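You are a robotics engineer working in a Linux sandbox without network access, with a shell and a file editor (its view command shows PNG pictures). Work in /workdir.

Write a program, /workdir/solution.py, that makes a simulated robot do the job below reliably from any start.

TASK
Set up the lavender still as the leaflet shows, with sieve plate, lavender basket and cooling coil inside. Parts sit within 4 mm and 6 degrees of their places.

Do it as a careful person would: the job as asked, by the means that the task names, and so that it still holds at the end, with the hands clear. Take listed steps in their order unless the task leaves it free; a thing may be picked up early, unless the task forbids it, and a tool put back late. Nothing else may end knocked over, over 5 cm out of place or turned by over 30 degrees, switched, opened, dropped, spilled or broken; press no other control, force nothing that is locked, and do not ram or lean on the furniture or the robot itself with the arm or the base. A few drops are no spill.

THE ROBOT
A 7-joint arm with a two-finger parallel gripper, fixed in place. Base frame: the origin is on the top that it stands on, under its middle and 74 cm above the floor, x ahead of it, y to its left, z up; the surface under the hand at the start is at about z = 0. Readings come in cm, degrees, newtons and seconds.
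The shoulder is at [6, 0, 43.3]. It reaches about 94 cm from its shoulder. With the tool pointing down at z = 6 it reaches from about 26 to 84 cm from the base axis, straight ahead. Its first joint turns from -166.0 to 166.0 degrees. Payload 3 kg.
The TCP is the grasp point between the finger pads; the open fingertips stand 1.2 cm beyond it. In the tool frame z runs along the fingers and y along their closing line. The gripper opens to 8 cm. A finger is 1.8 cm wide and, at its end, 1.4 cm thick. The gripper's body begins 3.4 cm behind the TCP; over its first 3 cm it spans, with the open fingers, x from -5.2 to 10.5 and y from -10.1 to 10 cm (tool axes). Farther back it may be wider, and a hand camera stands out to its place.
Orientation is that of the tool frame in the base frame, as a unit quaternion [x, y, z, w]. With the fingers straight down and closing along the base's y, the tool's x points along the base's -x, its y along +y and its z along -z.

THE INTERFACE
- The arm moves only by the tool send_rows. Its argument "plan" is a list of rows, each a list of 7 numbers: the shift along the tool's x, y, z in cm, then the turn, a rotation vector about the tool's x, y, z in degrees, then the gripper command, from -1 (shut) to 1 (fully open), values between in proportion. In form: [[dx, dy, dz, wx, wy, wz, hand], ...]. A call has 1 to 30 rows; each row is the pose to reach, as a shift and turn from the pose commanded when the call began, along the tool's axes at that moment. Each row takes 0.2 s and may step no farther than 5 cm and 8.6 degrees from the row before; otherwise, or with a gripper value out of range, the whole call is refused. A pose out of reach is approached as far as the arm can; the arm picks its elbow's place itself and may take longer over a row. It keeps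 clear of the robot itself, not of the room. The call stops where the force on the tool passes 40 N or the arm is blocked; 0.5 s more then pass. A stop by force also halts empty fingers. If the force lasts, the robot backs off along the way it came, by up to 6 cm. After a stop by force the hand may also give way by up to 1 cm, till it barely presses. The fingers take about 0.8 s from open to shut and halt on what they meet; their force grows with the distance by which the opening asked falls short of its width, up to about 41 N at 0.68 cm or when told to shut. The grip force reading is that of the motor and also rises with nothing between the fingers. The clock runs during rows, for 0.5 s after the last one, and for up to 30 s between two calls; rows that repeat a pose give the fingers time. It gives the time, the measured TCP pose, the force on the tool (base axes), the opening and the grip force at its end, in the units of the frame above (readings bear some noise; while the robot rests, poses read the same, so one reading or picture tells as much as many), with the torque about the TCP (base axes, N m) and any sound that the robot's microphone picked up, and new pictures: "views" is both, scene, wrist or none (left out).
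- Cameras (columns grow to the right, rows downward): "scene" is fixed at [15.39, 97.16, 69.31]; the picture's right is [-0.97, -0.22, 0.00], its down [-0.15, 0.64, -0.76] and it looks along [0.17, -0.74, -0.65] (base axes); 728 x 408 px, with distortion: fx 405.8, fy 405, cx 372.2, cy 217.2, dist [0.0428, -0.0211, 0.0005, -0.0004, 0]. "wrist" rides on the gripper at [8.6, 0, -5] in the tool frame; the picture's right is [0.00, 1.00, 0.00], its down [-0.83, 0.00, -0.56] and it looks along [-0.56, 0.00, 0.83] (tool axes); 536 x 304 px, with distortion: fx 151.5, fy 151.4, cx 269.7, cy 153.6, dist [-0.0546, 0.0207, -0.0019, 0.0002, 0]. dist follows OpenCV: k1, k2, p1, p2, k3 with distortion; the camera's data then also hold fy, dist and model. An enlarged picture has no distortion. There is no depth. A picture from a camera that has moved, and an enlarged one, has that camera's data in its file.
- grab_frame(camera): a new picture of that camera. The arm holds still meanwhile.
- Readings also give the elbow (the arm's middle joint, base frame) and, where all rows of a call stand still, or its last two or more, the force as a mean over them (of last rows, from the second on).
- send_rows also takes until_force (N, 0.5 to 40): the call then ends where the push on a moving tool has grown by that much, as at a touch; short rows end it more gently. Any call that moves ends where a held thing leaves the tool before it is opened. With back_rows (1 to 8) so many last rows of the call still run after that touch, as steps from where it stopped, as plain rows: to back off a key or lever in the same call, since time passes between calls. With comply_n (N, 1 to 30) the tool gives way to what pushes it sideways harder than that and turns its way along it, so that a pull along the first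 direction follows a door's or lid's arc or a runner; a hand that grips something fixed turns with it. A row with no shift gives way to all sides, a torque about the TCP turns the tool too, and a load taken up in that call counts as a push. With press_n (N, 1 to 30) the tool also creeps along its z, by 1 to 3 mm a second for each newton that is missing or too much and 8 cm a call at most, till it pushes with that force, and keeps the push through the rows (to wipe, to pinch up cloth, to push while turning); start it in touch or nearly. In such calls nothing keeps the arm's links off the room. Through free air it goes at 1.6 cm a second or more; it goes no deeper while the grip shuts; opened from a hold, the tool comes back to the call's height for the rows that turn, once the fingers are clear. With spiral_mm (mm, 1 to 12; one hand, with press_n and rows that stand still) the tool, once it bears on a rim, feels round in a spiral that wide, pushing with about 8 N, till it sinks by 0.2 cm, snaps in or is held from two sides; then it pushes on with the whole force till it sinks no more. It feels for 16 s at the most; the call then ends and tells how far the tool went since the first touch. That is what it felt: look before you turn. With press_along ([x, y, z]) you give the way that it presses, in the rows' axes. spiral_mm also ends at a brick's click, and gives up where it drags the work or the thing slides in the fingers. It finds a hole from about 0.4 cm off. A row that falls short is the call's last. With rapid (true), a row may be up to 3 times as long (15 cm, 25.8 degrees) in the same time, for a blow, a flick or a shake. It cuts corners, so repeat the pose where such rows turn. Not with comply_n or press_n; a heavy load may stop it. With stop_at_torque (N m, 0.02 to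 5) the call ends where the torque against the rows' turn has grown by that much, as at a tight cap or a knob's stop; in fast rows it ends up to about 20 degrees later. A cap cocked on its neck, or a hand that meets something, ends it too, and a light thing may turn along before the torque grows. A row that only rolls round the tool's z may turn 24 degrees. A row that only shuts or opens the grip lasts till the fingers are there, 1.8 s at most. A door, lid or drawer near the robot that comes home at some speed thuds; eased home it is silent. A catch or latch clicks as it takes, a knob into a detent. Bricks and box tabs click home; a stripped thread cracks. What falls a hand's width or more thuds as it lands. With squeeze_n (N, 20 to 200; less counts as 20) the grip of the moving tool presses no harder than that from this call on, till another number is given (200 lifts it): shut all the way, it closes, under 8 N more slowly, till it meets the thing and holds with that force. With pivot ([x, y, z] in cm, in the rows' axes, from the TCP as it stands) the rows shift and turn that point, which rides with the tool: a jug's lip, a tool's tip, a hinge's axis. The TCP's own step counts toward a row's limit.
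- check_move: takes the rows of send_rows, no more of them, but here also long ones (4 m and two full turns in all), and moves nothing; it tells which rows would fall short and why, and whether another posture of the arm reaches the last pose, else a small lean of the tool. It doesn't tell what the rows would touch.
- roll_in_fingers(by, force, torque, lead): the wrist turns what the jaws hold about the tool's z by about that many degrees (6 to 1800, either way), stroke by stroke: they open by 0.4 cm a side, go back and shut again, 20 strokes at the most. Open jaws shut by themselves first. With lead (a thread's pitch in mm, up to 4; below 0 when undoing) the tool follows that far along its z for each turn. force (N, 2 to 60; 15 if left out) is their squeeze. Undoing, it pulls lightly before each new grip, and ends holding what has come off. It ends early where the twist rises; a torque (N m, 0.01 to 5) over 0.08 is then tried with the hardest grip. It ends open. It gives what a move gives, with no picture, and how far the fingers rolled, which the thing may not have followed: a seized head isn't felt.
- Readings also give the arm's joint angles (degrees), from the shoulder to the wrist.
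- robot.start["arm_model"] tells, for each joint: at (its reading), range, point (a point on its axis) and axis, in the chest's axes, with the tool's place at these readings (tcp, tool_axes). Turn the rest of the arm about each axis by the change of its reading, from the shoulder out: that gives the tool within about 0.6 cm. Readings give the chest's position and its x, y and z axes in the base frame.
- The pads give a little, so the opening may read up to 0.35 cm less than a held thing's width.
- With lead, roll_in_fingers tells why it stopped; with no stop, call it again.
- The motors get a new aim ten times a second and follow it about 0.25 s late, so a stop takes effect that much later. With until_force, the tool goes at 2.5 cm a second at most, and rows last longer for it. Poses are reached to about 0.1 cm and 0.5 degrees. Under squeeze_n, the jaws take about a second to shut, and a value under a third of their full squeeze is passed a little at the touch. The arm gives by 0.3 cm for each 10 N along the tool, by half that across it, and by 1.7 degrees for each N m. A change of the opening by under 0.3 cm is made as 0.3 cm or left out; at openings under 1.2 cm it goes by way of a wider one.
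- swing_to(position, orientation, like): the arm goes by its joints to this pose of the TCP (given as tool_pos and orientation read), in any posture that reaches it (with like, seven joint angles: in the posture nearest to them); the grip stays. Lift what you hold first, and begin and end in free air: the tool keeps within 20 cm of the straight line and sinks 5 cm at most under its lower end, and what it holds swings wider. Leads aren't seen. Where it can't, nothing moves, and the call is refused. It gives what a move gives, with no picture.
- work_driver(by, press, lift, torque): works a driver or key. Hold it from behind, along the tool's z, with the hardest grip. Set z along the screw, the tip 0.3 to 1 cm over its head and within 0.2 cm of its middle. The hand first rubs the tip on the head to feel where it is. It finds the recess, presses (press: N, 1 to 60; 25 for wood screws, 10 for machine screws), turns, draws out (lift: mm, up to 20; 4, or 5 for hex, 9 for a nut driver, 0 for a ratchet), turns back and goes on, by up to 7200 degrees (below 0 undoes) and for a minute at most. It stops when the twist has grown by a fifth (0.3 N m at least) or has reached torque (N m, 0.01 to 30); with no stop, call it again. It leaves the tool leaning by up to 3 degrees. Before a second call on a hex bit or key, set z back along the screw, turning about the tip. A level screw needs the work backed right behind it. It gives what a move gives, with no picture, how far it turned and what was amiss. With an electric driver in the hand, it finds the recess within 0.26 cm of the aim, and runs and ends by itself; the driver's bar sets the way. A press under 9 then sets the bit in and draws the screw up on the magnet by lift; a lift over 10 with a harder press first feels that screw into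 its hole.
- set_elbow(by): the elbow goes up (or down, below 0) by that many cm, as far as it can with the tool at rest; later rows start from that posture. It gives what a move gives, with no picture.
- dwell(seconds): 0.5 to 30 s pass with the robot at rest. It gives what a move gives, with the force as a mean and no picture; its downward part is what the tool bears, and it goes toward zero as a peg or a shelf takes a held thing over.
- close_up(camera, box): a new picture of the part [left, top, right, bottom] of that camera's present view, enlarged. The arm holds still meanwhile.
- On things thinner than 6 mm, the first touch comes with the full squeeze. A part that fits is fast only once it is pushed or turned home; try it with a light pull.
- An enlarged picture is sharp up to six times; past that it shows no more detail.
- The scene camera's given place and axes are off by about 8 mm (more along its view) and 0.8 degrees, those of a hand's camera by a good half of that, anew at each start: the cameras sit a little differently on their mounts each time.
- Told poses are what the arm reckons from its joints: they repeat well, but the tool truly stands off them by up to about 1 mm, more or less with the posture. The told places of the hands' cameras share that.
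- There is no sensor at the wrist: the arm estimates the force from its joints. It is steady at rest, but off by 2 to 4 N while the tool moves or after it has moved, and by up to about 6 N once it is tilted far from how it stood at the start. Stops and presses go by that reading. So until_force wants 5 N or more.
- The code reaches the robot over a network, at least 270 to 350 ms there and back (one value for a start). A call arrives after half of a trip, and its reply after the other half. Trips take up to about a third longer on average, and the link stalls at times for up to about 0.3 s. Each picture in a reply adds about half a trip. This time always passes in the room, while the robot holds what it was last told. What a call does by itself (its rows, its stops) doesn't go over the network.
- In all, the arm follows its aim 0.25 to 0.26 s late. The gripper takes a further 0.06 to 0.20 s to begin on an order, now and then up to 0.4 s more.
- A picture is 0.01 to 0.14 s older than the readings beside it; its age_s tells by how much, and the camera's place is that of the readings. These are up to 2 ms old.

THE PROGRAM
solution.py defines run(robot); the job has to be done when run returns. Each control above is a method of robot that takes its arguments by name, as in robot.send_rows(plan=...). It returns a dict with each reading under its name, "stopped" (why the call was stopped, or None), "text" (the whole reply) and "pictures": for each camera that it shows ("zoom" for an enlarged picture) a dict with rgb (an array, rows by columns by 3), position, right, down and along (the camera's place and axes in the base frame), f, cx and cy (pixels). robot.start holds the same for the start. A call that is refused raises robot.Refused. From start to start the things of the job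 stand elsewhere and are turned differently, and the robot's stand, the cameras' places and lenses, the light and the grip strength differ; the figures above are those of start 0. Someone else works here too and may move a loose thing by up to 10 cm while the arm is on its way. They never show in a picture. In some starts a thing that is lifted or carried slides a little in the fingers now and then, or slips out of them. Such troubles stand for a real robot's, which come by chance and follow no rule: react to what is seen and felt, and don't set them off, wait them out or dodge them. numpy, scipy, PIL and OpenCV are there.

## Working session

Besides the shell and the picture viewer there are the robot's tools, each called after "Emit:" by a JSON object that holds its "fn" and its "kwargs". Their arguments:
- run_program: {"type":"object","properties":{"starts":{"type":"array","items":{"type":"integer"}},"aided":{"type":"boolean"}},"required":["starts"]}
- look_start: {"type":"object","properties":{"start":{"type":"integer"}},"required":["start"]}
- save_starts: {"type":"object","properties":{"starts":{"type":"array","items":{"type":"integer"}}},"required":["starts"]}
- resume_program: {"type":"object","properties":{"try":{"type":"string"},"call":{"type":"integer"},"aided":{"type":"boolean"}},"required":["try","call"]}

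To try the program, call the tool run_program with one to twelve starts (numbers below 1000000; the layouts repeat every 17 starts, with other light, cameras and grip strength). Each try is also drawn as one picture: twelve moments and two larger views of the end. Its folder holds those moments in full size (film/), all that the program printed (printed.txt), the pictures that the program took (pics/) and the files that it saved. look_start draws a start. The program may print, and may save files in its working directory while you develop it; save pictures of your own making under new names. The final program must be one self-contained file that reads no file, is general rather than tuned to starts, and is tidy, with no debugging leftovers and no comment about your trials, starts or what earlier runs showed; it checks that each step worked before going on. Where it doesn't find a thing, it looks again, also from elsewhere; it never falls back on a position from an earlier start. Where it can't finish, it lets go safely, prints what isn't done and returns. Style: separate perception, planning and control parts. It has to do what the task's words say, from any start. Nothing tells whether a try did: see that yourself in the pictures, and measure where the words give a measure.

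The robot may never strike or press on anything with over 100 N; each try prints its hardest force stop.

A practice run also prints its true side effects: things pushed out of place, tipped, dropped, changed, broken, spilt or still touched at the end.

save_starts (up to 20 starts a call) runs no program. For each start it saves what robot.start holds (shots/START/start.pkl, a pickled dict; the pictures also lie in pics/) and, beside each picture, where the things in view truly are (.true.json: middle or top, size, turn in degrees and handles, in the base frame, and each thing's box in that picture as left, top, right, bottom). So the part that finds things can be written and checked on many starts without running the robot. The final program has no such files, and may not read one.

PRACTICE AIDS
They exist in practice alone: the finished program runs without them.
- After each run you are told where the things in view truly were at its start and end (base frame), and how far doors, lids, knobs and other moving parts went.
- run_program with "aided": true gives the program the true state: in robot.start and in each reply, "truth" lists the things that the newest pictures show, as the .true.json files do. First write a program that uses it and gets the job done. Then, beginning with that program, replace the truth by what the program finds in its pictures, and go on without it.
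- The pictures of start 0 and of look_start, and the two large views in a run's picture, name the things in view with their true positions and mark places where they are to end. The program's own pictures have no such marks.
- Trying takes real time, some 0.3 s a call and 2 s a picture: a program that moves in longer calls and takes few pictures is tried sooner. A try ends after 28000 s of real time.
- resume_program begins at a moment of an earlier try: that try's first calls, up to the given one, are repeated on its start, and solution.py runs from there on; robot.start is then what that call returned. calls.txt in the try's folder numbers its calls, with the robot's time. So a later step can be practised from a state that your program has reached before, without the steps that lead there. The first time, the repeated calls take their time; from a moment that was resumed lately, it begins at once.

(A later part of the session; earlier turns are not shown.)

```bash
cd /workdir && cat src/f_find.py
```

```text
# ======================================================================
# Perception: finding things in pictures
# ======================================================================

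Find = namedtuple("Find", "score kind pose")
FAINT, PLAUSIBLE, CONVINCING = 0.15, 0.3, 0.5
SECTOR = 130.0  # the work lies within this angle of straight ahead

# How far a pose may be off, along and about x, y and z.
RESTING = np.array([0.5, 0.5, 0.003, 0.02, 0.02, 6.0])
LYING = np.array([0.5, 0.5, 0.1, 3.0, 3.0, 6.0])
SEATED = np.array([0.2, 0.2, 0.003, 0.05, 0.05, 2.0])
FIXED = np.full(6, 1e-4)
SLID = np.array([0.4, 0.15, 0.4, 0.01, 0.01, 0.01])
SWUNG = np.array([0.4, 0.15, 0.4, 0.01, 8.0, 0.01])
HELD = np.array([0.4, 0.15, 0.4, 3.0, 8.0, 3.0])
SPUN = np.array([0.01, 0.01, 0.01, 0.01, 0.01, 3.0])
LOOSE = np.array([0.5, 0.5, 0.4, 6.0, 6.0, 6.0])


def slack_at_rest(pose):
    return RESTING if abs(pose[2, 2]) > 0.999 else LYING


def patches(body, eye, count=11):
    """Points on a body as seen from `eye` and their materials; then points on rays that just miss it."""
    axes = swing(UP, body.middle - eye)
    seen = (body.corners - eye) @ axes
    flat = seen[:, :2] / np.maximum(seen[:, 2:], 0.5)
    spread = np.linspace(-0.5, 0.5, count)
    grid = np.stack(np.meshgrid(spread, spread), axis=-1).reshape(-1, 2)
    grid = (flat.min(axis=0) + flat.max(axis=0)) / 2 + 1.35 * np.ptp(flat, axis=0) * grid
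    rays = np.column_stack([grid, np.ones(len(grid))]) @ axes.T
    reach, materials = body.cast(eye, rays)
    hit = np.isfinite(reach)
    beside = cv2.dilate(hit.reshape(count, count).astype(np.uint8), np.ones((3, 3))).ravel().astype(bool) & ~hit
    around = eye + rays[beside] * np.linalg.norm(body.middle - eye)
    return eye + rays[hit] * reach[hit, None], materials[hit], around


def screens_before(view, point, reach, screens):
    """The hand, and those of the (body, pose) pairs that may hide some of the ball round a point."""
    lens = view.camera[:3, 3]
    found = [(view.hand, view.tool)]
    for body, pose in screens:
        middle = apply(pose, body.middle)
        share = np.clip((middle - lens) @ (point - lens) / np.sum((point - lens) ** 2), 0, 1)
        if np.linalg.norm(lens + share * (point - lens) - middle) < body.reach + share * reach:
            found.append((body, pose))
    return found


def overlap(a, b):
    """Whether two finds or things claim the same piece of the table."""
    a, b = (cv2.convexHull(apply(x.pose, x.kind.body.corners)[:, :2].astype(np.float32)) for x in (a, b))
    return cv2.intersectConvexConvex(a, b)[0] > 0.25 * min(cv2.contourArea(a), cv2.contourArea(b))


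def needle_in(view, pose, height):
    """The heading, in its own frame, of the red needle on a part's top; None if the view does not show it."""
    line = np.arange(-1.3, 1.31, 0.04)
    grid = np.stack(np.meshgrid(line, line, [height]), axis=-1)[:, :, 0]
    inside = np.hypot(grid[..., 0], grid[..., 1]) < 1.3
    colours, spots = view.sample(view.pixels(apply(pose, grid)))[inside], grid[inside][:, :2]
    redness = (colours[:, 0] - colours[:, 1:].mean(axis=1)) / (colours.mean(axis=1) + 1)
    redness -= np.median(redness)
    if redness.max() < 0.06 or unit(apply(inverse(pose), view.camera[:3, 3]) - UP * height)[2] < 0.2:
        return None
    weights = np.maximum(redness - redness.max() / 3, 0)
    middle = np.average(spots, axis=0, weights=weights)
    spreads, axes = np.linalg.eigh(np.cov(spots.T, aweights=weights, ddof=0))
    along = axes[:, 1] @ middle
    if spreads[0] < 0.1 ** 2 and 0.17 ** 2 < spreads[1] < 0.35 ** 2 and 0.35 < abs(along) < 0.8:
        return heading(axes[:, 1] * along)
    return None


def dial_turned(kind, pose, views):
    """The pose turned so that the needle lies as the sharpest view shows it."""
    for view in sorted(views, key=lambda view: -view.scale_at(pose[:3, 3])):
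        needle = needle_in(view, pose, kind.body.bounds[1][2])
        if needle is not None:
            return pose @ turn(z=needle - kind.dial)
    return pose


def cube(half, step, axes):
    """Offsets `step` apart that reach `half` along those of x, y and z that are marked in `axes`."""
    line = np.arange(-half, half + step, step)
    return np.stack(np.meshgrid(*[line if wanted else [0.0] for wanted in axes]), axis=-1).reshape(-1, 3)


def ground_under(point, things):
    """The height of the table or of the board under a point."""
    for thing in things:
        if thing.kind in (STAND, PARTS_BOARD):
            board = thing.kind.body.shapes[0]
            if np.all(np.abs(apply(inverse(thing.pose @ board.at), point)[:2]) < board.half[:2]):
                return BOARD_TOP
    return 0.0


class Search:
    """Looks for things in a set of views, among the things that are known."""

    def __init__(self, views, known):
        self.views, self.known = views, known
        self.screens = [(PLINTH, np.eye(4))] + [(t.kind.body, t.pose) for t in known if t.kind is not WALL]

    def masks(self):
        return {view: view.uncovered([(view.hand, view.tool), *self.screens]) for view in self.views}

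    def best_views(self, point, reach, count):
        """The views that show the most of the ball round a point."""
        probes = point + reach * np.array([(0, 0, 0), *map(level, range(0, 360, 60))])
        rated = []
        for view in self.views:
            if view.shows(point, reach):
                column, row = np.clip(view.pixels(probes), 0, view.size - 1).astype(int).T
                rated.append((np.mean(self.masks[view][row, column]) * view.scale_at(point) ** 0.5, view))
        return [view for share, view in sorted(rated, key=lambda entry: -entry[0])[:count] if share > 0]

    def promise(self, kind, spot, half):
        """How much of the kind's colours and of clear edges shows round a spot, up to 1."""
        shares = []
        for view in self.best_views(spot, half, 2):
            (x, y), scale = view.pixels(spot).astype(int), view.scale_at(spot)
            span, size = int(scale * (half + kind.body.reach / 3)), scale * np.sort(np.ptp(kind.body.bounds, axis=0))
            window = np.s_[max(y - span, 0):max(y + span, 0), max(x - span, 0):max(x + span, 0)]
            mask = self.masks[view][window]
            coloured = np.sum(np.max([view.likeness[m][window] for m in kind.colours], axis=0) * mask > 128)
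            edged = np.sum((view.tensor[0][window] + view.tensor[2][window]) * mask > 25 ** 2)
            shares.append(min(coloured / (0.25 * size[1] * size[2]), edged / (8 * size[2]), 1))
        return np.mean(shares) if shares else 0.0

    def scores(self, kind, pose, views, offsets, step):
        """How well the kind matches at the pose when shifted by each of the offsets, which are `step` apart."""
        sums, counts = np.zeros((3, len(offsets))), np.zeros((3, len(offsets)))
        for view in views:
            relative, mask = inverse(view.camera) @ pose, self.masks[view]
            eye = inverse(relative)[:3, 3]
            points, tangents = kind.body.edges(eye, kind.body.reach / 5)
            along = view.project(apply(relative, points + 0.01 * tangents)) - view.project(apply(relative, points))
            direction = np.arctan2(along[:, 0], -along[:, 1]) / np.pi * EDGE_DIRECTIONS
            surface, materials, around = patches(kind.body, eye)
            slack = int(0.5 * step * view.scale_at(apply(pose, kind.body.middle)))
            groups = ((points, view.edges_within(slack), direction.round().astype(int) % EDGE_DIRECTIONS),
                      (surface, view.likeness, materials), (around, view.likeness, np.full(len(around), TABLE)))
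            shifts = (offsets @ view.camera[:3, :3]).astype(np.float32)
            for k, (spots, layers, layer) in enumerate(groups):
                x, y, z = apply(relative, spots).astype(np.float32).T[:, :, None] + shifts.T[:, None]
                z = view.f / np.maximum(z, 1)
                column = np.clip(x * z + np.float32(view.centre[0] + 0.5), 0, view.size[0] - 1).astype(np.int32)
                row = np.clip(y * z + np.float32(view.centre[1] + 0.5), 0, view.size[1] - 1).astype(np.int32)
                index = row * view.size[0] + column
                seen = mask.take(index)
                sums[k] += np.sum(layers.take(index + layer[:, None] * mask.size) * seen, axis=0) / max(len(spots), 1)
                counts[k] += np.sum(seen, axis=0) / max(len(spots), 1)
        edges, surface, around = sums / 255 / (counts + 0.15)
        return edges * surface * (0.5 + 0.5 * around)

    def best_near(self, kind, poses, half, view_count):
        """The best match when the kind is slid up to `half` from these poses, which share their middle."""
        step = np.clip(kind.body.reach / 14, 0.3, 1.5)
        offsets = cube(half, step, (1, 1, 0))
        views = self.best_views(apply(poses[0], kind.body.middle), max(half, kind.body.reach / 2), view_count)
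        return self.best_shifts(kind, poses, views, offsets, step)[0]

    def vacant(self, find):
        """Whether a thing can be there: parts may lie on the boards, and nothing is behind the wall."""
        for thing in self.known:
            if thing.kind is WALL:
                if apply(inverse(thing.pose) @ find.pose, find.kind.body.middle)[1] > WALL.body.middle[1] + 2:
                    return False
            elif not (find.kind.on and thing.kind in (STAND, PARTS_BOARD)) and overlap(find, thing):
                return False
        corners = apply(find.pose, find.kind.body.corners)
        return not find.kind.on or abs(corners[:, 2].min() - ground_under(corners.mean(axis=0), self.known)) < 1

    def cells(self, kind, centre, radius):
        """The middles of the squares round a point in which the kind may be, and half their size."""
        half = max(5.0, 0.6 * kind.body.reach)
        count = math.ceil((radius - half) / 2 / half)
        line = np.arange(-count, count + 1) * 2 * half
        spots = [np.add(centre, (x, y, 0)) for x in line for y in line if math.hypot(x, y) < radius + half / 2]
        return [spot for spot in spots if abs(heading(spot)) < SECTOR
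                and self.promise(kind, spot + UP * min(kind.body.middle[2], 4), half) > 0.35], half

    def facing_robot(self, kind, radius):
        """The best match for each heading in which a big thing turns its front to the robot."""
        (spots, half), found = self.cells(kind, (0, 0, 0), radius), []
        for pose in kind.attitudes(0, 8):
            rough = [self.best_near(kind, [moved(pose, spot)], half, 2) for spot in spots if spot @ pose[:3, 1] > half]
            for find in [find for find in ranked(rough) if inverse(find.pose)[1, 3] < -25 and self.vacant(find)][:1]:
                found.append(self.fitted(kind, find.pose, RESTING * 3))
        return ranked([self.fitted(kind, find.pose, RESTING * 3) for find in ranked(found)[:4]])

    def candidates(self, kind, tilts, centre=(0, 0, 0), radius=88.0, count=3):
        """The best matches within `radius` of a point, fitted to the edges and rated."""
        spots, half = self.cells(kind, centre, radius)
        stride = 120 if kind.period == 120 else 30
        rough = [self.best_near(kind, [moved(pose, spot) for pose in kind.attitudes(tilt, stride)], half, 2)
                 for tilt in tilts for spot in spots]
        found, seen = [], []
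        for find in ranked(rough):
            middle = apply(find.pose, kind.body.middle)
            if len(found) < count and all(np.linalg.norm(middle - other) > half / 2 for other in seen) and self.vacant(find):
                seen.append(middle)
                turns = np.arange(-stride / 2, stride / 2 + 1, min(7.5, stride / 2))
                turns = [*turns, *(turns + 180 if stride == 30 else [])]
                pose = self.best_near(kind, headed(kind, find.pose, turns), half / 2, 3).pose
                found.append(self.fitted(kind, pose, slack_at_rest(pose) * max(1, kind.body.reach / 8)))
        return ranked(found)

    def share_in_view(self, kind, pose):
        """The largest share of a thing that one of the views shows unhidden."""
        points, shares = apply(pose, kind.body.surface(kind.body.reach / 3)), [0.0]
        for view in self.views:
            screens = screens_before(view, apply(pose, kind.body.middle), kind.body.reach, self.screens)
            shares.append(np.mean([view.shows(point) for point in points] & unhidden(points, view.camera[:3, 3], screens)))
        return max(shares)

    def again(self, kind, pose, slack):
        """The best fit at or close to a pose."""
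        find = self.fitted(kind, pose, slack)
        if find.score < CONVINCING:
            rough = self.best_near(kind, headed(kind, pose, (-12, -6, 0, 6, 12)), 1.5, 3)
            find = simplest_of([find, self.fitted(kind, rough.pose, slack)], 0.9)
        return find

    def either_end(self, find):
        """The find or the same thing end for end, going by the edges and by how the colours fill the outlines."""
        kind, middle = find.kind, frame(find.kind.body.middle)
        if 180 not in kind.rests:
            return find
        rival = self.again(kind, find.pose @ middle @ turn(x=180) @ inverse(middle), slack_at_rest(find.pose))
        own, other = self.filling(find), self.filling(rival)
        bonus = 5 * (other.sum() - own.sum()) / (len(own) + 1)
        return rival if rival.score + min(bonus, rival.score / 3) > find.score else find

    def filling(self, find):
        """For pixels within a find's outline, how much more they look like it than like the table."""
        back, agreement = inverse(find.pose), [np.zeros(0)]
        for view in self.views:
            if view.shows(apply(find.pose, find.kind.body.middle), find.kind.body.reach):
                pixels = np.argwhere(self.masks[view][::2, ::2])[:, ::-1] * 2
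                reach, materials = find.kind.body.cast(apply(back, view.camera[:3, 3]), view.rays(pixels) @ back[:3, :3].T)
                column, row = pixels[np.isfinite(reach)].T
                likeness = view.likeness[:, row, column] / 255
                agreement.append(likeness[materials[np.isfinite(reach)], np.arange(len(row))] - likeness[TABLE])
        return np.concatenate(agreement)

    def tumbled(self, kind, point):
        """The best fit at any tilt, with the thing's middle within a few centimetres of a point."""
        views, offsets = self.best_views(point, kind.body.reach, 3), cube(3.0, 0.6, (1, 1, 1))
        poses = [turn(z=yaw) @ turn(x=tilt) @ turn(z=spin - yaw) for tilt in range(0, 181, 15)
                 for yaw in np.arange(0, 360, 15 / max(math.sin(math.radians(tilt)), 0.01))
                 for spin in range(0, 1 if kind.round else kind.period, 40)]
        poses = [moved(pose, point - apply(pose, kind.body.middle)) for pose in poses]
        finds = [self.fitted(kind, find.pose, LOOSE) for find in self.best_shifts(kind, poses, views, offsets, 0.6)[:6]]
        return best_of(finds)

    def best_shifts(self, kind, poses, views, offsets, step):
        """The best match for each of the poses when it is shifted by the offsets, the best of them first."""
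        scores = [self.scores(kind, pose, views, offsets, step) for pose in poses]
        return ranked([Find(row.max(), kind, moved(pose, offsets[row.argmax()])) for row, pose in zip(scores, poses)])

    def in_hand(self, kind, pose, tool, expected):
        """The fit of a held part that assumes the least movement in the fingers, if it rates nearly as the best."""
        finds = [self.fitted(kind, pose, slack, tool) for slack in (FIXED, SLID, SWUNG, HELD)]
        find = simplest_of(finds, 0.87)
        if best_of(finds).score < expected:
            find = simplest_of([find, self.swung(kind, pose, tool)], 0.75)
        return self.respun(find) if kind.period == 120 else find

    def respun(self, find):
        """A ring turned about its own axis till its lugs fit."""
        rough = best_of([self.fitted(find.kind, find.pose @ turn(z=a), FIXED) for a in sorted(range(-21, 22, 3), key=abs)])
        return self.fitted(find.kind, rough.pose, SPUN, rough.pose)

    def swung(self, kind, pose, tool):
        """The best fit of a held part that may have slid far between the fingers and swung about their closing line."""
        poses = [tool @ turn(y=pitch) @ inverse(tool) @ pose for pitch in range(-104, 105, 8)]
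        rough = self.best_shifts(kind, poses, self.views, cube(2.1, 0.3, (1, 0, 1)) @ tool[:3, :3].T, 0.5)
        best = best_of([self.fitted(kind, find.pose, SWUNG, tool) for find in rough[:4]])
        return simplest_of([best, self.fitted(kind, best.pose, HELD, tool)], 0.87)

    def fitted(self, kind, pose, slack, about=None):
        """The pose fitted to the edges, with a rating of how well edges and colours agree with it.

        `slack` holds along and about the axes of the frame `about`, or of the base frame at the thing's middle."""
        body, middle = kind.body, apply(pose, kind.body.middle)
        reads_dial, about = kind.dial is not None and about is None, frame(middle) if about is None else about
        sights = [(view, screens_before(view, middle, body.reach, self.screens))
                  for view in self.views if view.shows(middle, body.reach / 2)]
        if not sights:
            return Find(0.0, kind, pose)

        def trial(values):
            return about @ nudged(np.eye(4), values) @ inverse(about) @ pose

        def sightings(values):
            return [(view, view.camera, body, trial(values), screens) for view, screens in sights]

        reach = 1.3 * max(slack[:3]) * max(view.scale_at(middle) for view, _ in sights)
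        values, outlines = fit_edges(sightings, slack, [span for span in (12, 8, 5) if span < reach + 3] + [3, 2])
        found = dial_turned(kind, trial(values), [view for view, _ in sights]) if reads_dial else trial(values)
        return Find(support_of(outlines) * colour_match(sightings(values)), kind, found)


def headed(kind, pose, turns):
    """The pose turned about the upright through its middle by each of these angles, where that would show."""
    shows = not kind.round or abs(pose[2, 2]) < 0.99
    return [nudged(pose, (0, 0, 0, 0, 0, a), kind.body.middle) for a in (turns if shows else [0])]


def ranked(finds):
    return sorted(finds, key=lambda find: -find.score)


def best_of(finds):
    return max(finds, key=lambda find: find.score)


def simplest_of(finds, share):
    """The first of the finds that has this share of the best rating."""
    return next(find for find in finds if find.score >= share * best_of(finds).score)


def colour_match(sightings):
    """The share of the visible surface that has the colour of its material."""
    total, count = 0.0, 5
    for view, camera, body, pose, screens in sightings:
        points, materials, _ = patches(body, apply(inverse(pose), camera[:3, 3]), 19)
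        points = apply(pose, points)
        keep = unhidden(points, camera[:3, 3], screens) & view.within(view.pixels(points))
        column, row = view.pixels(points[keep]).round().astype(int).T
        total, count = total + np.sum(view.likeness[materials[keep], row, column] / 255), count + np.sum(keep)
    return total / count
```

```bash
cd /workdir && cat src/e_fit.py src/d_things.py
```

```text
# ======================================================================
# Perception: fitting shapes to the edges in pictures
# ======================================================================

EDGE_CONTRAST = 22.0
EDGE_DIRECTIONS = 8
TABLE_GREY = 175.0

# The ranges of hue, saturation and brightness in which the materials show, once the table is a neutral grey.
ANY_HUE = (-99, 999)
COLOURS = {
    TABLE: (ANY_HUE, (-1, 0.12), (0.35, 0.9)), COPPER: ((-8, 30), (0.35, 2), (0.08, 2)),
    BRASS: ((24, 55), (0.22, 2), (0.2, 2)), STEEL: (ANY_HUE, (-1, 0.16), (0.3, 2)),
    WHITE: (ANY_HUE, (-1, 0.12), (0.4, 2)), IRON: (ANY_HUE, (-1, 0.4), (-1, 0.46)),
    PURPLE: ((243, 280), (0.12, 2), (0.15, 2)), BLUE: ((212, 236), (0.35, 2), (0.15, 2)),
    WOOD: ((28, 45), (0.15, 0.6), (0.5, 2)), CLAY: ((12, 23), (0.4, 0.68), (0.2, 2)),
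    GLASS: ((8, 27), (0.35, 2), (0.12, 0.6)), PRINT: (ANY_HUE, (-1, 0.1), (0.72, 2)),
}


class View:
    """An undistorted picture. `optics` holds the colour balance and the error of the camera's mount."""

    def __init__(self, picture, optics, tool, opening):
        self.rgb, self.optics = np.asarray(picture["rgb"]), optics
        u, _, v = np.linalg.svd(np.array([picture["right"], picture["down"], picture["along"]], float).T)
        self.told = frame(picture["position"], u @ v)
        self.f, self.centre = float(picture["f"]), np.array([picture["cx"], picture["cy"]], float)
        self.size = np.array(self.rgb.shape[1::-1])
        self.tool, self.hand = tool, Body(*fingers_at(round(opening, 1)).shapes, PALM.shapes[0])
        self.widened = {}

    @property
    def camera(self):
        return self.told @ self.optics.mount

    def image(self):
        return cv2.GaussianBlur((self.rgb * self.optics.gain).astype(np.float32), (0, 0), 0.8)

    def tensor(self):
        """How strongly the colour changes along x and y: the sums xx, xy and yy."""
        dx, dy = (cv2.Sobel(self.image, cv2.CV_32F, *order) / 4 for order in ((1, 0), (0, 1)))
        scale = (0.5 + self.image.mean(axis=2) / 255) ** 2
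        return [np.sum(a * b, axis=2) / scale for a, b in ((dx, dx), (dx, dy), (dy, dy))]

    def likeness(self):
        """For each material, how much each pixel looks like it."""
        hue, saturation, brightness = cv2.split(cv2.cvtColor(self.image / 255, cv2.COLOR_RGB2HSV))
        channels = (((hue + 40) % 360 - 40, 5), (saturation, 0.07), (brightness, 0.1))
        layers = np.ones((len(COLOURS),) + hue.shape, np.float32)
        for material, ranges in COLOURS.items():
            for (channel, soft), (low, high) in zip(channels, ranges):
                layers[material] *= np.clip(1 + np.minimum(channel - low, high - channel) / soft, 0, 1)
        busy = (self.tensor[0] + self.tensor[2] > EDGE_CONTRAST ** 2).astype(np.float32)
        layers[PRINT] = np.prod([np.minimum(3 * cv2.blur(x, (31, 31)), 1) for x in (layers[PRINT], busy)], axis=0)
        return (layers * 255).astype(np.uint8)

    def edges(self):
        """For each direction, how clearly each pixel lies on an edge of that direction."""
        xx, xy, yy = self.tensor
        across = [np.sqrt(np.abs(xx * c * c + 2 * xy * c * s + yy * s * s))
                  for c, s, _ in map(level, np.arange(EDGE_DIRECTIONS) * 180 / EDGE_DIRECTIONS)]
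        excess = [np.maximum(g - across[k - EDGE_DIRECTIONS // 2], 0) for k, g in enumerate(across)]
        return [(255 * g / (g + EDGE_CONTRAST)).astype(np.uint8) for g in excess]

    def edges_within(self, slack):
        """The same for edges that lie within `slack` pixels. The latest few results are kept."""
        if slack not in self.widened:
            disc = cv2.getStructuringElement(cv2.MORPH_ELLIPSE, (2 * slack + 1,) * 2)
            self.widened = dict(list(self.widened.items())[-1:])
            self.widened[slack] = np.array([cv2.dilate(layer, disc) for layer in self.edges])
        return self.widened[slack]

    def uncovered(self, screens):
        """A mask of the pixels, within the border, that the (body, pose) pairs cover with boards at most."""
        mask = np.zeros(self.rgb.shape[:2], np.uint8)
        mask[1:-1, 1:-1] = 1
        for body, pose in screens:
            for shape in body.shapes:
                seen = apply(inverse(self.camera) @ pose @ shape.at, shape.corners)
                if seen[:, 2].min() > 0.5 and WOOD not in shape.materials:
                    cv2.fillConvexPoly(mask, cv2.convexHull(self.project(seen).round().astype(np.int32)), 0)
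        return mask

    def project(self, seen):
        """Pixels of points that are given in the camera's frame."""
        return self.f * seen[..., :2] / np.maximum(seen[..., 2:], 0.1) + self.centre

    def pixels(self, points):
        return self.project(apply(inverse(self.camera), points))

    def scale_at(self, point):
        """Pixels to a centimetre."""
        return self.f / np.linalg.norm(self.camera[:3, 3] - point)

    def within(self, pixels, border=0):
        return np.all((pixels >= border) & (pixels <= self.size - 1 - border), axis=-1)

    def rays(self, pixels):
        flat = (np.asarray(pixels, float) - self.centre) / self.f
        return np.concatenate([flat, np.ones(flat.shape[:-1] + (1,))], axis=-1) @ self.camera[:3, :3].T

    def sample(self, pixels):
        """Interpolated colours at a two-dimensional array of pixels."""
        return cv2.remap(self.image, pixels.astype(np.float32), None, cv2.INTER_LINEAR, borderMode=cv2.BORDER_REPLICATE)

    def shows(self, point, reach=0.0):
        """Whether the picture takes in some of the ball round this point."""
        seen = apply(inverse(self.camera), point)
        return seen[2] > 1 and bool(self.within(self.project(seen), -self.f * reach / seen[2]))


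def unhidden(points, lens, screens):
    """Which of the points none of the (body, pose) pairs hides from the lens."""
    clear = np.ones(len(points), bool)
    for body, pose in screens:
        own, eye = apply(inverse(pose), points[clear]), apply(inverse(pose), lens)
        clear[clear] = body.cast(own + 0.03 * unit(eye - own), eye - own)[0] > 1
    return clear


class Outline:
    """The edges that a body would show in a view; `screens` are (body, pose) pairs that may hide them."""

    def __init__(self, view, camera, body, pose, screens=(), spacing=4.0):
        self.view = view
        eye = apply(inverse(pose), camera[:3, 3])
        step = spacing * max(np.linalg.norm(eye - body.middle) - body.reach / 3, 3.0) / view.f
        points, tangents = body.edges(eye, step)
        relative = inverse(camera) @ pose
        seen = apply(relative, points)
        keep = np.flatnonzero((seen[:, 2] > 1) & view.within(view.project(seen), 3))
        keep = keep[unhidden(apply(pose, points[keep]), camera[:3, 3], screens)]
        self.points, self.whole = points[keep], len(points)
        self.pixels = view.project(seen[keep])
        along = view.project(apply(relative, self.points + 0.01 * tangents[keep])) - self.pixels
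        self.normals = unit(along)[:, ::-1] * [1, -1]

    def profiles(self, span):
        """The strength of the picture's edges across the outline, from -span to span pixels."""
        across = np.arange(-span - 1, span + 2)[None, :, None] * self.normals[:, None]
        along = self.normals[:, None, ::-1] * [1.5, -1.5]
        strip = sum(self.view.sample(self.pixels[:, None] + across + k * along) for k in (-1, 0, 1)) / 3
        change = np.linalg.norm(strip[:, 2:] - strip[:, :-2], axis=2)
        return change / (0.5 + strip[:, 1:-1].mean(axis=2) / 255)

    def match(self, span):
        """Find the picture's edge beside each point; sets `offsets`, `targets` and `weights`."""
        self.offsets, self.weights = np.zeros(len(self.points)), np.zeros(len(self.points))
        if len(self.points):
            strength = self.profiles(span + 1)
            left, mid, right = strength[:, :-2], strength[:, 1:-1], strength[:, 2:]
            steps = np.arange(-span, span + 1)
            merit = np.where((mid >= left) & (mid > right), mid / (mid + EDGE_CONTRAST), 0)
            best = np.arange(len(mid)), np.argmax(merit * np.exp(-(steps / (1.2 * span)) ** 2), axis=1)
            curve = np.minimum(left[best] - 2 * mid[best] + right[best], -1e-6)
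            self.offsets = steps[best[1]] + np.clip(0.5 * (left[best] - right[best]) / curve, -0.5, 0.5)
            self.weights = np.clip(2 * merit[best] - 0.3, 0, 1)
        self.targets = self.pixels + self.offsets[:, None] * self.normals
        return self

    def misses(self, relative):
        """How far the points lie from their edges if the body stands at `relative` to the camera."""
        return np.sum((self.view.project(apply(relative, self.points)) - self.targets) * self.normals, axis=1)

    def support(self, tolerance=1.3):
        """For each point, how well an edge of the picture bears it out."""
        return np.minimum(self.weights * 2, 1) * (np.abs(self.offsets) < tolerance)


def fit_edges(sightings, slack, spans=(10, 6, 4, 3, 2), spacing=4.0):
    """Adjust parameters, which start at zero, until outlines lie on their pictures' edges.

    `sightings(parameters)` lists (view, camera pose, body, body pose, screens); `slack` tells how far
    each parameter is expected to be off. Gives the parameters and the last outlines."""
    slack = np.asarray(slack, float)
    values = np.zeros(len(slack))

    def outlines_at(span):
        return [Outline(*sighting, spacing=spacing).match(span) for sighting in sightings(values)]

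    for span in spans:
        outlines = outlines_at(span)

        def misses(trial):
            return np.concatenate([o.misses(inverse(s[1]) @ s[3]) for o, s in zip(outlines, sightings(trial))])

        miss = misses(values)
        slopes = np.stack([(misses(values + step) - miss) / 1e-3 for step in np.eye(len(slack)) * 1e-3], axis=1)
        trust = np.concatenate([o.weights for o in outlines]) / 4
        change = np.zeros(len(slack))
        for scale in np.geomspace(span, max(span / 5, 0.5), 6):
            weights = trust / (1 + ((miss + slopes @ change) / scale) ** 2) ** 2
            normal = slopes.T @ (slopes * weights[:, None]) + np.diag(slack ** -2)
            change = -np.linalg.solve(normal, slopes.T @ (weights * miss) + values / slack ** 2)
        values = values + change
    return values, outlines_at(2)


def nudged(pose, values, about=(0, 0, 0)):
    """The pose shifted and turned, along the outer axes, about one of its own points."""
    pivot = apply(pose, about)
    return frame(pivot + values[:3], rotation_of(values[3:6])) @ frame(-pivot) @ pose


def support_of(outlines):
    """The share of the outlines that the pictures bear out; it is less where little of the body is in view."""
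    support = np.concatenate([o.support() for o in outlines])
    return float(support.sum() / (len(support) + 0.2 * max(o.whole for o in outlines) + 1))


# ======================================================================
# What is known beforehand: the robot's own shape and the shapes of the things
# ======================================================================

FINGERTIP, FULL_OPENING = 1.2, 8.0
PAD_AHEAD, PAD_BEHIND, PAD_ASIDE = 1.1, 0.6, 0.85  # how far a pad reaches from the TCP
LENS = np.array([8.6, 0.0, -5.0])
CLEAR_SIGHT = unit([-0.4, 0.0, 0.92])  # a line of sight from the lens that passes well clear of the fingers

PALM = Body(
    Box(HAND, (-1.85, 1.85), (-10.2, 10.2), (-3.4, -5.0)),
    Box(HAND, (-2.25, 2.25), (-10.4, 10.4), (-5.0, -7.0)),
    Box(HAND, (-2.8, 2.8), (-10.4, 10.4), (-7.0, -10.0)),
    Box(HAND, (-3.5, 3.5), (-10.0, 10.0), (-10.0, -15.0)),
    Box(HAND, (-5.3, -2.0), (-2.1, 2.1), (-4.3, -8.5)),
    Box(HAND, (-1.4, 1.4), (-1.4, 1.4), (-1.4, 1.4), at=shift(9.0, 0, -6.6) @ turn(y=-34)),
    Box(HAND, (0, 6.5), (-0.7, 0.7), (-0.7, 0.7), at=shift(2.5, 0, -9.6) @ turn(y=-23)),
    tube(HAND, 4.8, (0, 0, -10.5), (0, 0, -18)),
)


@functools.lru_cache(maxsize=None)
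def fingers_at(opening):
    """The fingers in the tool's frame when they are this far apart."""
    boxes = []
    for side in (0, 180):
        at = turn(z=side) @ shift(y=opening / 2)
        boxes += [Box(HAND, (-0.9, 0.9), (0, 1.45), (-0.7, FINGERTIP), at=at),
                  Box(HAND, (-1.0, 1.0), (-0.55, 0), (-2.2, 0), at=at @ shift(0, 1.45, -0.6) @ turn(x=33)),
                  Box(HAND, (-1.05, 1.05), (1.1, 2.65), (-3.4, -2.2), at=at)]
    return Body(*boxes)


PLINTH = Body(Box(IRON, (-20, 15), (-12.8, 22), (7, 10)), tube(IRON, 12.0, (0, 0, 0), (0, 0, 7)),
              tube(IRON, 3.5, (-16, 17.5, 10), (-16, 17.5, 100)), tube(HAND, 8.0, (5, 0, 10), (5, 0, 46)))


class Hold:
    """A stretch of a part, from `low` to `high` along the z of `at`, that the pads can squeeze along its y.

    Between the two `blind` tilts of the hand, the camera would see too little of the part."""

    def __init__(self, width, low, high, at=None, cost=0.0, blind=(0, 0)):
        self.width, self.low, self.high, self.cost, self.blind = width, low, high, cost, blind
        self.at = np.eye(4) if at is None else at


class Kind:
    """A kind of thing. `period` is the turn after which it looks the same (0: round); `bulk` is the room it takes.

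    A part goes `depth` deep into its `seat`, a pose in the frame of the thing that it stands `on`.
    `weight` is its centre of mass, `rests` are the tilts in which it can lie on the table, `downs` those in which it
    may be let go there, the most upright first, and `stowed` is its pose on the parts board, if that has a hole for it.
    A part with a `dial` is round but for the needle on its top, which has this heading."""

    def __init__(self, name, body, period=0, bulk=None, on=None, seat=None, depth=0.0, holds=(), weight=0.0, rests=(),
                 downs=(0,), stowed=None, dial=None):
        self.name, self.body, self.bulk, self.downs, self.dial = name, body, bulk or body, downs, dial
        self.round, self.period = not period, period if dial is None else 360
        self.on, self.seat, self.depth, self.holds, self.rests, self.stowed = on, seat, depth, holds, rests, stowed
        self.weight = np.array([0.0, 0.0, weight]) if np.isscalar(weight) else np.array(weight, float)

    def points(self):
        return self.bulk.surface(0.6 if self.on else 0.9 if self.bulk.reach < 25 else 2.5)

    def colours(self):
        """The materials by which it stands out from the table."""
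        shapes = self.body.shapes if self.on else self.body.shapes[:1]
        materials = {material for shape in shapes for material in shape.materials}
        return list(materials - {STEEL, WHITE, IRON} or materials)

    def spins(self, pose):
        """All the poses in which it looks as it does in this one."""
        return [pose @ turn(z=a) for a in range(0, 360, self.period or 10)]

    def spun(self, pose, near):
        """Of all the poses in which it looks as it does in `pose`, the one most like `near`."""
        relative = pose[:3, :3].T @ near[:3, :3]
        angle = math.degrees(math.atan2(relative[1, 0] - relative[0, 1], relative[0, 0] + relative[1, 1]))
        return pose @ turn(z=round(angle / self.period) * self.period if self.period else angle)

    def alike(self, first, second, distance, angle):
        """Whether it looks the same in two poses, to within this distance of its middle and this angle."""
        centred = [pose @ frame(self.body.middle) for pose in (self.spun(first, second), second)]
        return close(*centred, distance, angle)

    def attitudes(self, tilt, step):
        """Its poses on the table at this tilt and at headings `step` apart, with its middle over the origin."""
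        pose = turn(x=tilt)
        middle = apply(pose, self.body.middle)
        pose = moved(pose, [-middle[0], -middle[1], -apply(pose, self.body.corners)[:, 2].min()])
        span = 360 if tilt % 180 else 1 if self.round else self.period
        return [turn(z=yaw) @ pose for yaw in np.arange(0, span, step)]


BOILER_X, COOLER_X, BOARD_TOP, POST_ANGLES = -7.0, 9.0, 2.2, (90, 210, 330)
NECK_SPAN = COOLER_X - BOILER_X
SOCKETS = (0, 0, 7.0), (0, 0, 14.0)  # the mouths for the swan neck, on the dome and on the coil


def station(x, spread, shoulder, bore):
    """Three posts with pins round a brass ring."""
    z = BOARD_TOP
    posts = [Lathe(IRON, (0, z), (0.45, z), (0.45, shoulder), (0.22, shoulder), (0.22, shoulder + 1.17),
                   (0.13, shoulder + 1.4), (0, shoulder + 1.4), at=frame(level(a) * spread + [x, 0, 0]))
             for a in POST_ANGLES]
    return [Lathe(BRASS, (bore, z), (bore + 0.28, z), (bore + 0.28, z + 0.6), (bore, z + 0.6), at=shift(x)), *posts]


def ring_kind(name, inner, outer, spread, seat):
    lugs = [Lathe(IRON, (0.4, 0), (0.74, 0), (0.74, 1), (0.27, 1), (0.27, 0.2), at=frame(level(a) * spread))
            for a in POST_ANGLES]
    body = Body(Lathe(IRON, (inner, 0), (outer, 0), (outer, 1), (inner + 0.12, 1), (inner, 0.88)), *lugs)
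    holds = [Hold(outer - inner, 0, 1, turn(z=aside) @ shift(y=-(inner + outer) / 2) @ turn(z=flip), abs(aside) / 100)
             for aside in (0, -14, 14, -28, 28) for flip in (0, 180)]
    return Kind(name, body, 120, on="stand", seat=seat, depth=1.4, holds=holds, weight=0.5)


def swan_neck_body():
    bends = [(0, 0, 7.4), (5.05, 0, 7.85), (11.05, 0, 7.05), (15.5, 0, 5.6), (NECK_SPAN, 0, 3.8), (NECK_SPAN, 0, 1.8)]
    return Body(
        Lathe(BRASS, (0, 3.8), (0.42, 3.8), (0.55, 3.95), (0.55, 5.2), (1, 5.2), (1, 5.55), COPPER, (0.9, 5.55),
              BRASS, (0.9, 8.5), (0.9, 10.1), (0.54, 10.1), (0.34, 9.9), (0.34, 8), (0, 8)),
        Lathe(BRASS, (0, 0), (0.42, 0), (0.55, 0.15), (0.55, 1.4), (1, 1.4), (1, 1.8), (0, 1.8), at=shift(NECK_SPAN)),
        *[tube(COPPER, 0.64, a, b) for a, b in zip(bends, bends[1:])])


STAND = Kind("stand", Body(Box(WOOD, (-16.94, 16.94), (-8.46, 8.46), (0, BOARD_TOP - 0.18)),
                           *station(BOILER_X, 5.8, 8.0, 2.72), *station(COOLER_X, 4.6, 12.0, 2.42)), 360)

# The parts, in the order of the leaflet.
PARTS = (
    Kind("spirit burner",
         Body(Lathe(BRASS, (0, 0), (2.3, 0), (2.5, 0.2), (2.5, 2.2), STEEL, (0.6, 3), (0.6, 3.8), WHITE, (0.3, 3.8),
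                    (0.3, 4.4), (0.2, 4.5), (0, 4.5))),
         on="stand", seat=shift(BOILER_X, 0, BOARD_TOP), depth=0.7, weight=1.4, rests=(90, 130), downs=(0, 25, 90),
         holds=[Hold(5.0, 0.4, 2.2), Hold(1.2, 3.0, 3.8)]),
    ring_kind("large ring", 4.0, 5.2, 5.8, shift(BOILER_X, 0, 8.0)),
    Kind("boiler",
         Body(Lathe(COPPER, (0, 0), (3.55, 0), (3.9, 0.45), (3.9, 0.9), (4.7, 0.9), (4.7, 1.2), (5, 2.15), (5, 3.4),
                    (4.3, 4.8), (2.9, 5.8), BRASS, (2.9, 6.2), (2.9, 7.8), (2.68, 7.8), COPPER, (2.6, 7.68), (2.6, 6.2),
                    (2, 6.2), (2, 5.8), (3, 4), (3, 0.5), (0, 0.5))),
         on="large ring", seat=shift(z=0.1), depth=0.9, weight=3.3, rests=(90, 115, 180), downs=(0, 15, 90),
         holds=[Hold(5.8, 5.8, 7.8)]),
    Kind("sieve plate",
         Body(Lathe(STEEL, (0, 0), (2.35, 0), (2.5, 0.15), (2.5, 0.3), (0.59, 0.3), (0.59, 2.28), (0.5, 2.4), (0, 2.4))),
         on="boiler", seat=shift(z=6.2), depth=1.6, weight=0.5, rests=(132,), downs=(0, 30, 55, 132),
         holds=[Hold(1.2, 0.3, 2.4), Hold(5.0, 0.0, 0.3, cost=3)]),
    Kind("short column",
         Body(Lathe(BRASS, (2.2, 0), (2.4, 0), (2.52, 0.15), (2.52, 1.1), (2.88, 1.1), COPPER, (2.85, 1.9), (2.85, 7.5),
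                    (2.65, 7.5), (2.55, 7.38), (2.55, 2.25), (1.93, 2.25), BRASS, (1.93, 2.1), (2.2, 1.9))),
         on="boiler", seat=shift(z=6.72), depth=1.1, weight=3.5, rests=(90, 180), downs=(0, 90),
         holds=[Hold(5.7, 2.0, 7.5)]),
    Kind("lavender basket",
         Body(Lathe(PURPLE, (0, 0), (2.37, 0), STEEL, (2.37, 3.87), (2.37, 4), PURPLE, (2.21, 4), STEEL, (0.59, 4),
                    (0.59, 6.97), (0.5, 7.1), (0, 7.1))),
         on="short column", seat=shift(z=2.28), depth=5.2, weight=2.4, rests=(90,), downs=(0, 90),
         holds=[Hold(1.2, 4.0, 7.1), Hold(4.7, 0.2, 4.0, cost=3)]),
    Kind("onion dome",
         Body(Lathe(BRASS, (2.25, 0), (2.36, 0), (2.48, 0.15), (2.48, 1), (2.85, 1), COPPER, (2.85, 1.3), (3.4, 1.9),
                    (3.57, 2.65), (3.4, 3.5), (2.72, 4.3), BRASS, (1.09, 5.2), (1.09, 7), (0.82, 7), COPPER,
                    (0.63, 6.78), (0.63, 4.5), (2.25, 3))),
         on="short column", seat=shift(z=6.5), depth=1.0, weight=2.9, rests=(65, 123), downs=(0, 65),
         holds=[Hold(2.15, 5.2, 7.0), Hold(7.1, 1.9, 3.5, cost=4)]),
    Kind("blue flask",
         Body(Lathe(BLUE, (0, 0), (1.95, 0), (2.2, 0.3), (2.2, 2), (1.15, 3.42), (1.15, 5.2), (0.89, 5.2),
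                    (0.78, 5.07), (0.78, 3.4), (0, 3.4))),
         on="stand", seat=shift(COOLER_X, 0, BOARD_TOP), depth=0.7, weight=1.9, rests=(90, 109, 180),
         downs=(0, 15, 90), holds=[Hold(2.3, 3.45, 5.2), Hold(4.4, 0.3, 2.0, cost=3)]),
    Kind("funnel",
         Body(Lathe(WHITE, (0.32, 0), (0.62, 0), (0.75, 0.12), (0.75, 1.4), (1.2, 1.4), (2, 2.6), (2, 3.6), (1.68, 3.6),
                    (1.68, 2.6), (0.32, 1.55))),
         on="blue flask", seat=shift(z=3.8), depth=1.4, weight=2.2, rests=(62, 90, 180), downs=(0, 62, 85, 105),
         stowed=shift(8, -7, 0.6), holds=[Hold(4.0, 2.6, 3.6), Hold(1.5, 0.1, 1.4, cost=3)]),
    ring_kind("small ring", 2.67, 4.0, 4.6, shift(COOLER_X, 0, 12.0)),
    Kind("tall cooler",
         Body(Lathe(COPPER, (0.42, 0), (2.25, 0), (2.58, 0.33), (2.58, 0.9), (2.9, 0.9), BRASS, (2.9, 2.95),
                    COPPER, (2.9, 3.05), BRASS, (2.9, 7.95), COPPER, (2.9, 8.05), (2.9, 10), (2.73, 10), (2.6, 9.76),
                    (2.6, 1.2), (1.38, 1.2), (0.42, 0.6))),
         on="small ring", seat=shift(z=0.1), depth=0.9, weight=4.3, rests=(90, 180), downs=(0, 90),
         holds=[Hold(5.8, 1.0, 10.0)]),
    Kind("cooling coil",
         Body(Lathe(COPPER, (0, 0), (0.25, 0), (0.35, 0.1), BRASS, (0.35, 2), (1.17, 2.55), (1.17, 2.9), (0, 2.9)),
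              tube(COPPER, 1.9, (0, 0, 3.6), (0, 0, 9.7)),
              Lathe(BRASS, (0, 11), (2.5, 11), (2.5, 11.3), (1.09, 11.3), (1.09, 14), (0.82, 14), (0.63, 13.78),
                    (0.63, 12), (0, 12))),
         on="tall cooler", seat=shift(z=-1.6), depth=11.6, weight=8.0, rests=(86,), downs=(86,), stowed=shift(1, -7),
         holds=[Hold(2.15, 11.4, 14.0, blind=(-100, -35)), Hold(3.9, 5.0, 9.7, cost=3)]),
    Kind("swan neck", swan_neck_body(), 360, on="onion dome", seat=shift(z=1.8), depth=1.4, weight=(6.9, 0, 6.2),
         rests=(90, -90), downs=(90, -90), stowed=shift(z=0.6),
         holds=[Hold(1.28, -0.3, 0.3, shift(7.0, 0, 7.6) @ turn(x=roll) @ turn(z=flip), abs(roll) / 25)
                for flip in (0, 180) for roll in (0, -15, 15, -30, 30, -60, 60, -90, 90)]
         + [Hold(1.8, 8.5, 10.1, turn(z=side), 3) for side in (-90, 90)]),
    Kind("thermometer",
         Body(Lathe(STEEL, (0, 0), (0.18, 0), (0.3, 0.1), (0.3, 1.5), (1.67, 1.5), (1.67, 2.7), WHITE, (1.62, 2.8),
                    (0, 2.8))),
         on="swan neck", seat=shift(z=8.6), depth=1.5, weight=2.1, rests=(45, 90, 180), downs=(0, 45, 70, 100),
         stowed=shift(15, -7, 0.5), dial=200.0,
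         holds=[Hold(3.33, 1.5, 2.8, turn(z=a)) for a in range(0, 360, 20)]
         + [Hold(0.6, 0.1, 1.5, turn(z=a), 3) for a in range(0, 360, 45)]),
)

# What else stands on the table. The wall is behind the leaflet.
PARTS_BOARD = Kind("parts board", Body(Box(WOOD, (-2.5, 18.5), (-9.5, 2.5), (0, 2)),
                                       Box(WOOD, (-2, 2), (-2, 2), (2, 5.8))), 360)
HOLE_DEPTH = 2.0
SHEET = Box(PRINT, (-21.1, 21.1), (0, 0.2), (0, 30.3), at=shift(0, -9.6, 0.2) @ turn(x=-29.5))
LEAFLET = Kind("leaflet", Body(SHEET), 360, bulk=Body(SHEET, Box(WHITE, (-21.1, 21.1), (-5, 9.7), (0, 8))))
WALL = Kind("wall", Body(Box(TABLE, (-30, 110), (9.5, 9.6), (0, 70))), 360)
PLANT = Kind("lavender plant",
             Body(Lathe(CLAY, (0, 0), (4, 0), (5.3, 8), (5.45, 10.3), (4.9, 10.3), IRON, (4.3, 8.2), (0, 8.2))),
             bulk=Body(Lathe(CLAY, (0, 0), (4, 0), (5.6, 10), (9.3, 14), (9.3, 23), (7.5, 27), (7, 32.5), (0, 32.5))))
PHIAL = Kind("oil phial", Body(Lathe(GLASS, (0, 0), (1.7, 0), WHITE, (1.7, 1.3), GLASS, (1.7, 4.3), (1.7, 4.8),
                                     (0.9, 6.3), IRON, (0.9, 6.55), (0.9, 8), (0, 8))))


class Thing:
    """A thing of some kind; its pose is None while it is unknown."""

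    def __init__(self, kind, pose=None):
        self.kind, self.name, self.pose, self.seated = kind, kind.name, pose, False

    @property
    def middle(self):
        return apply(self.pose, self.kind.body.middle)
```

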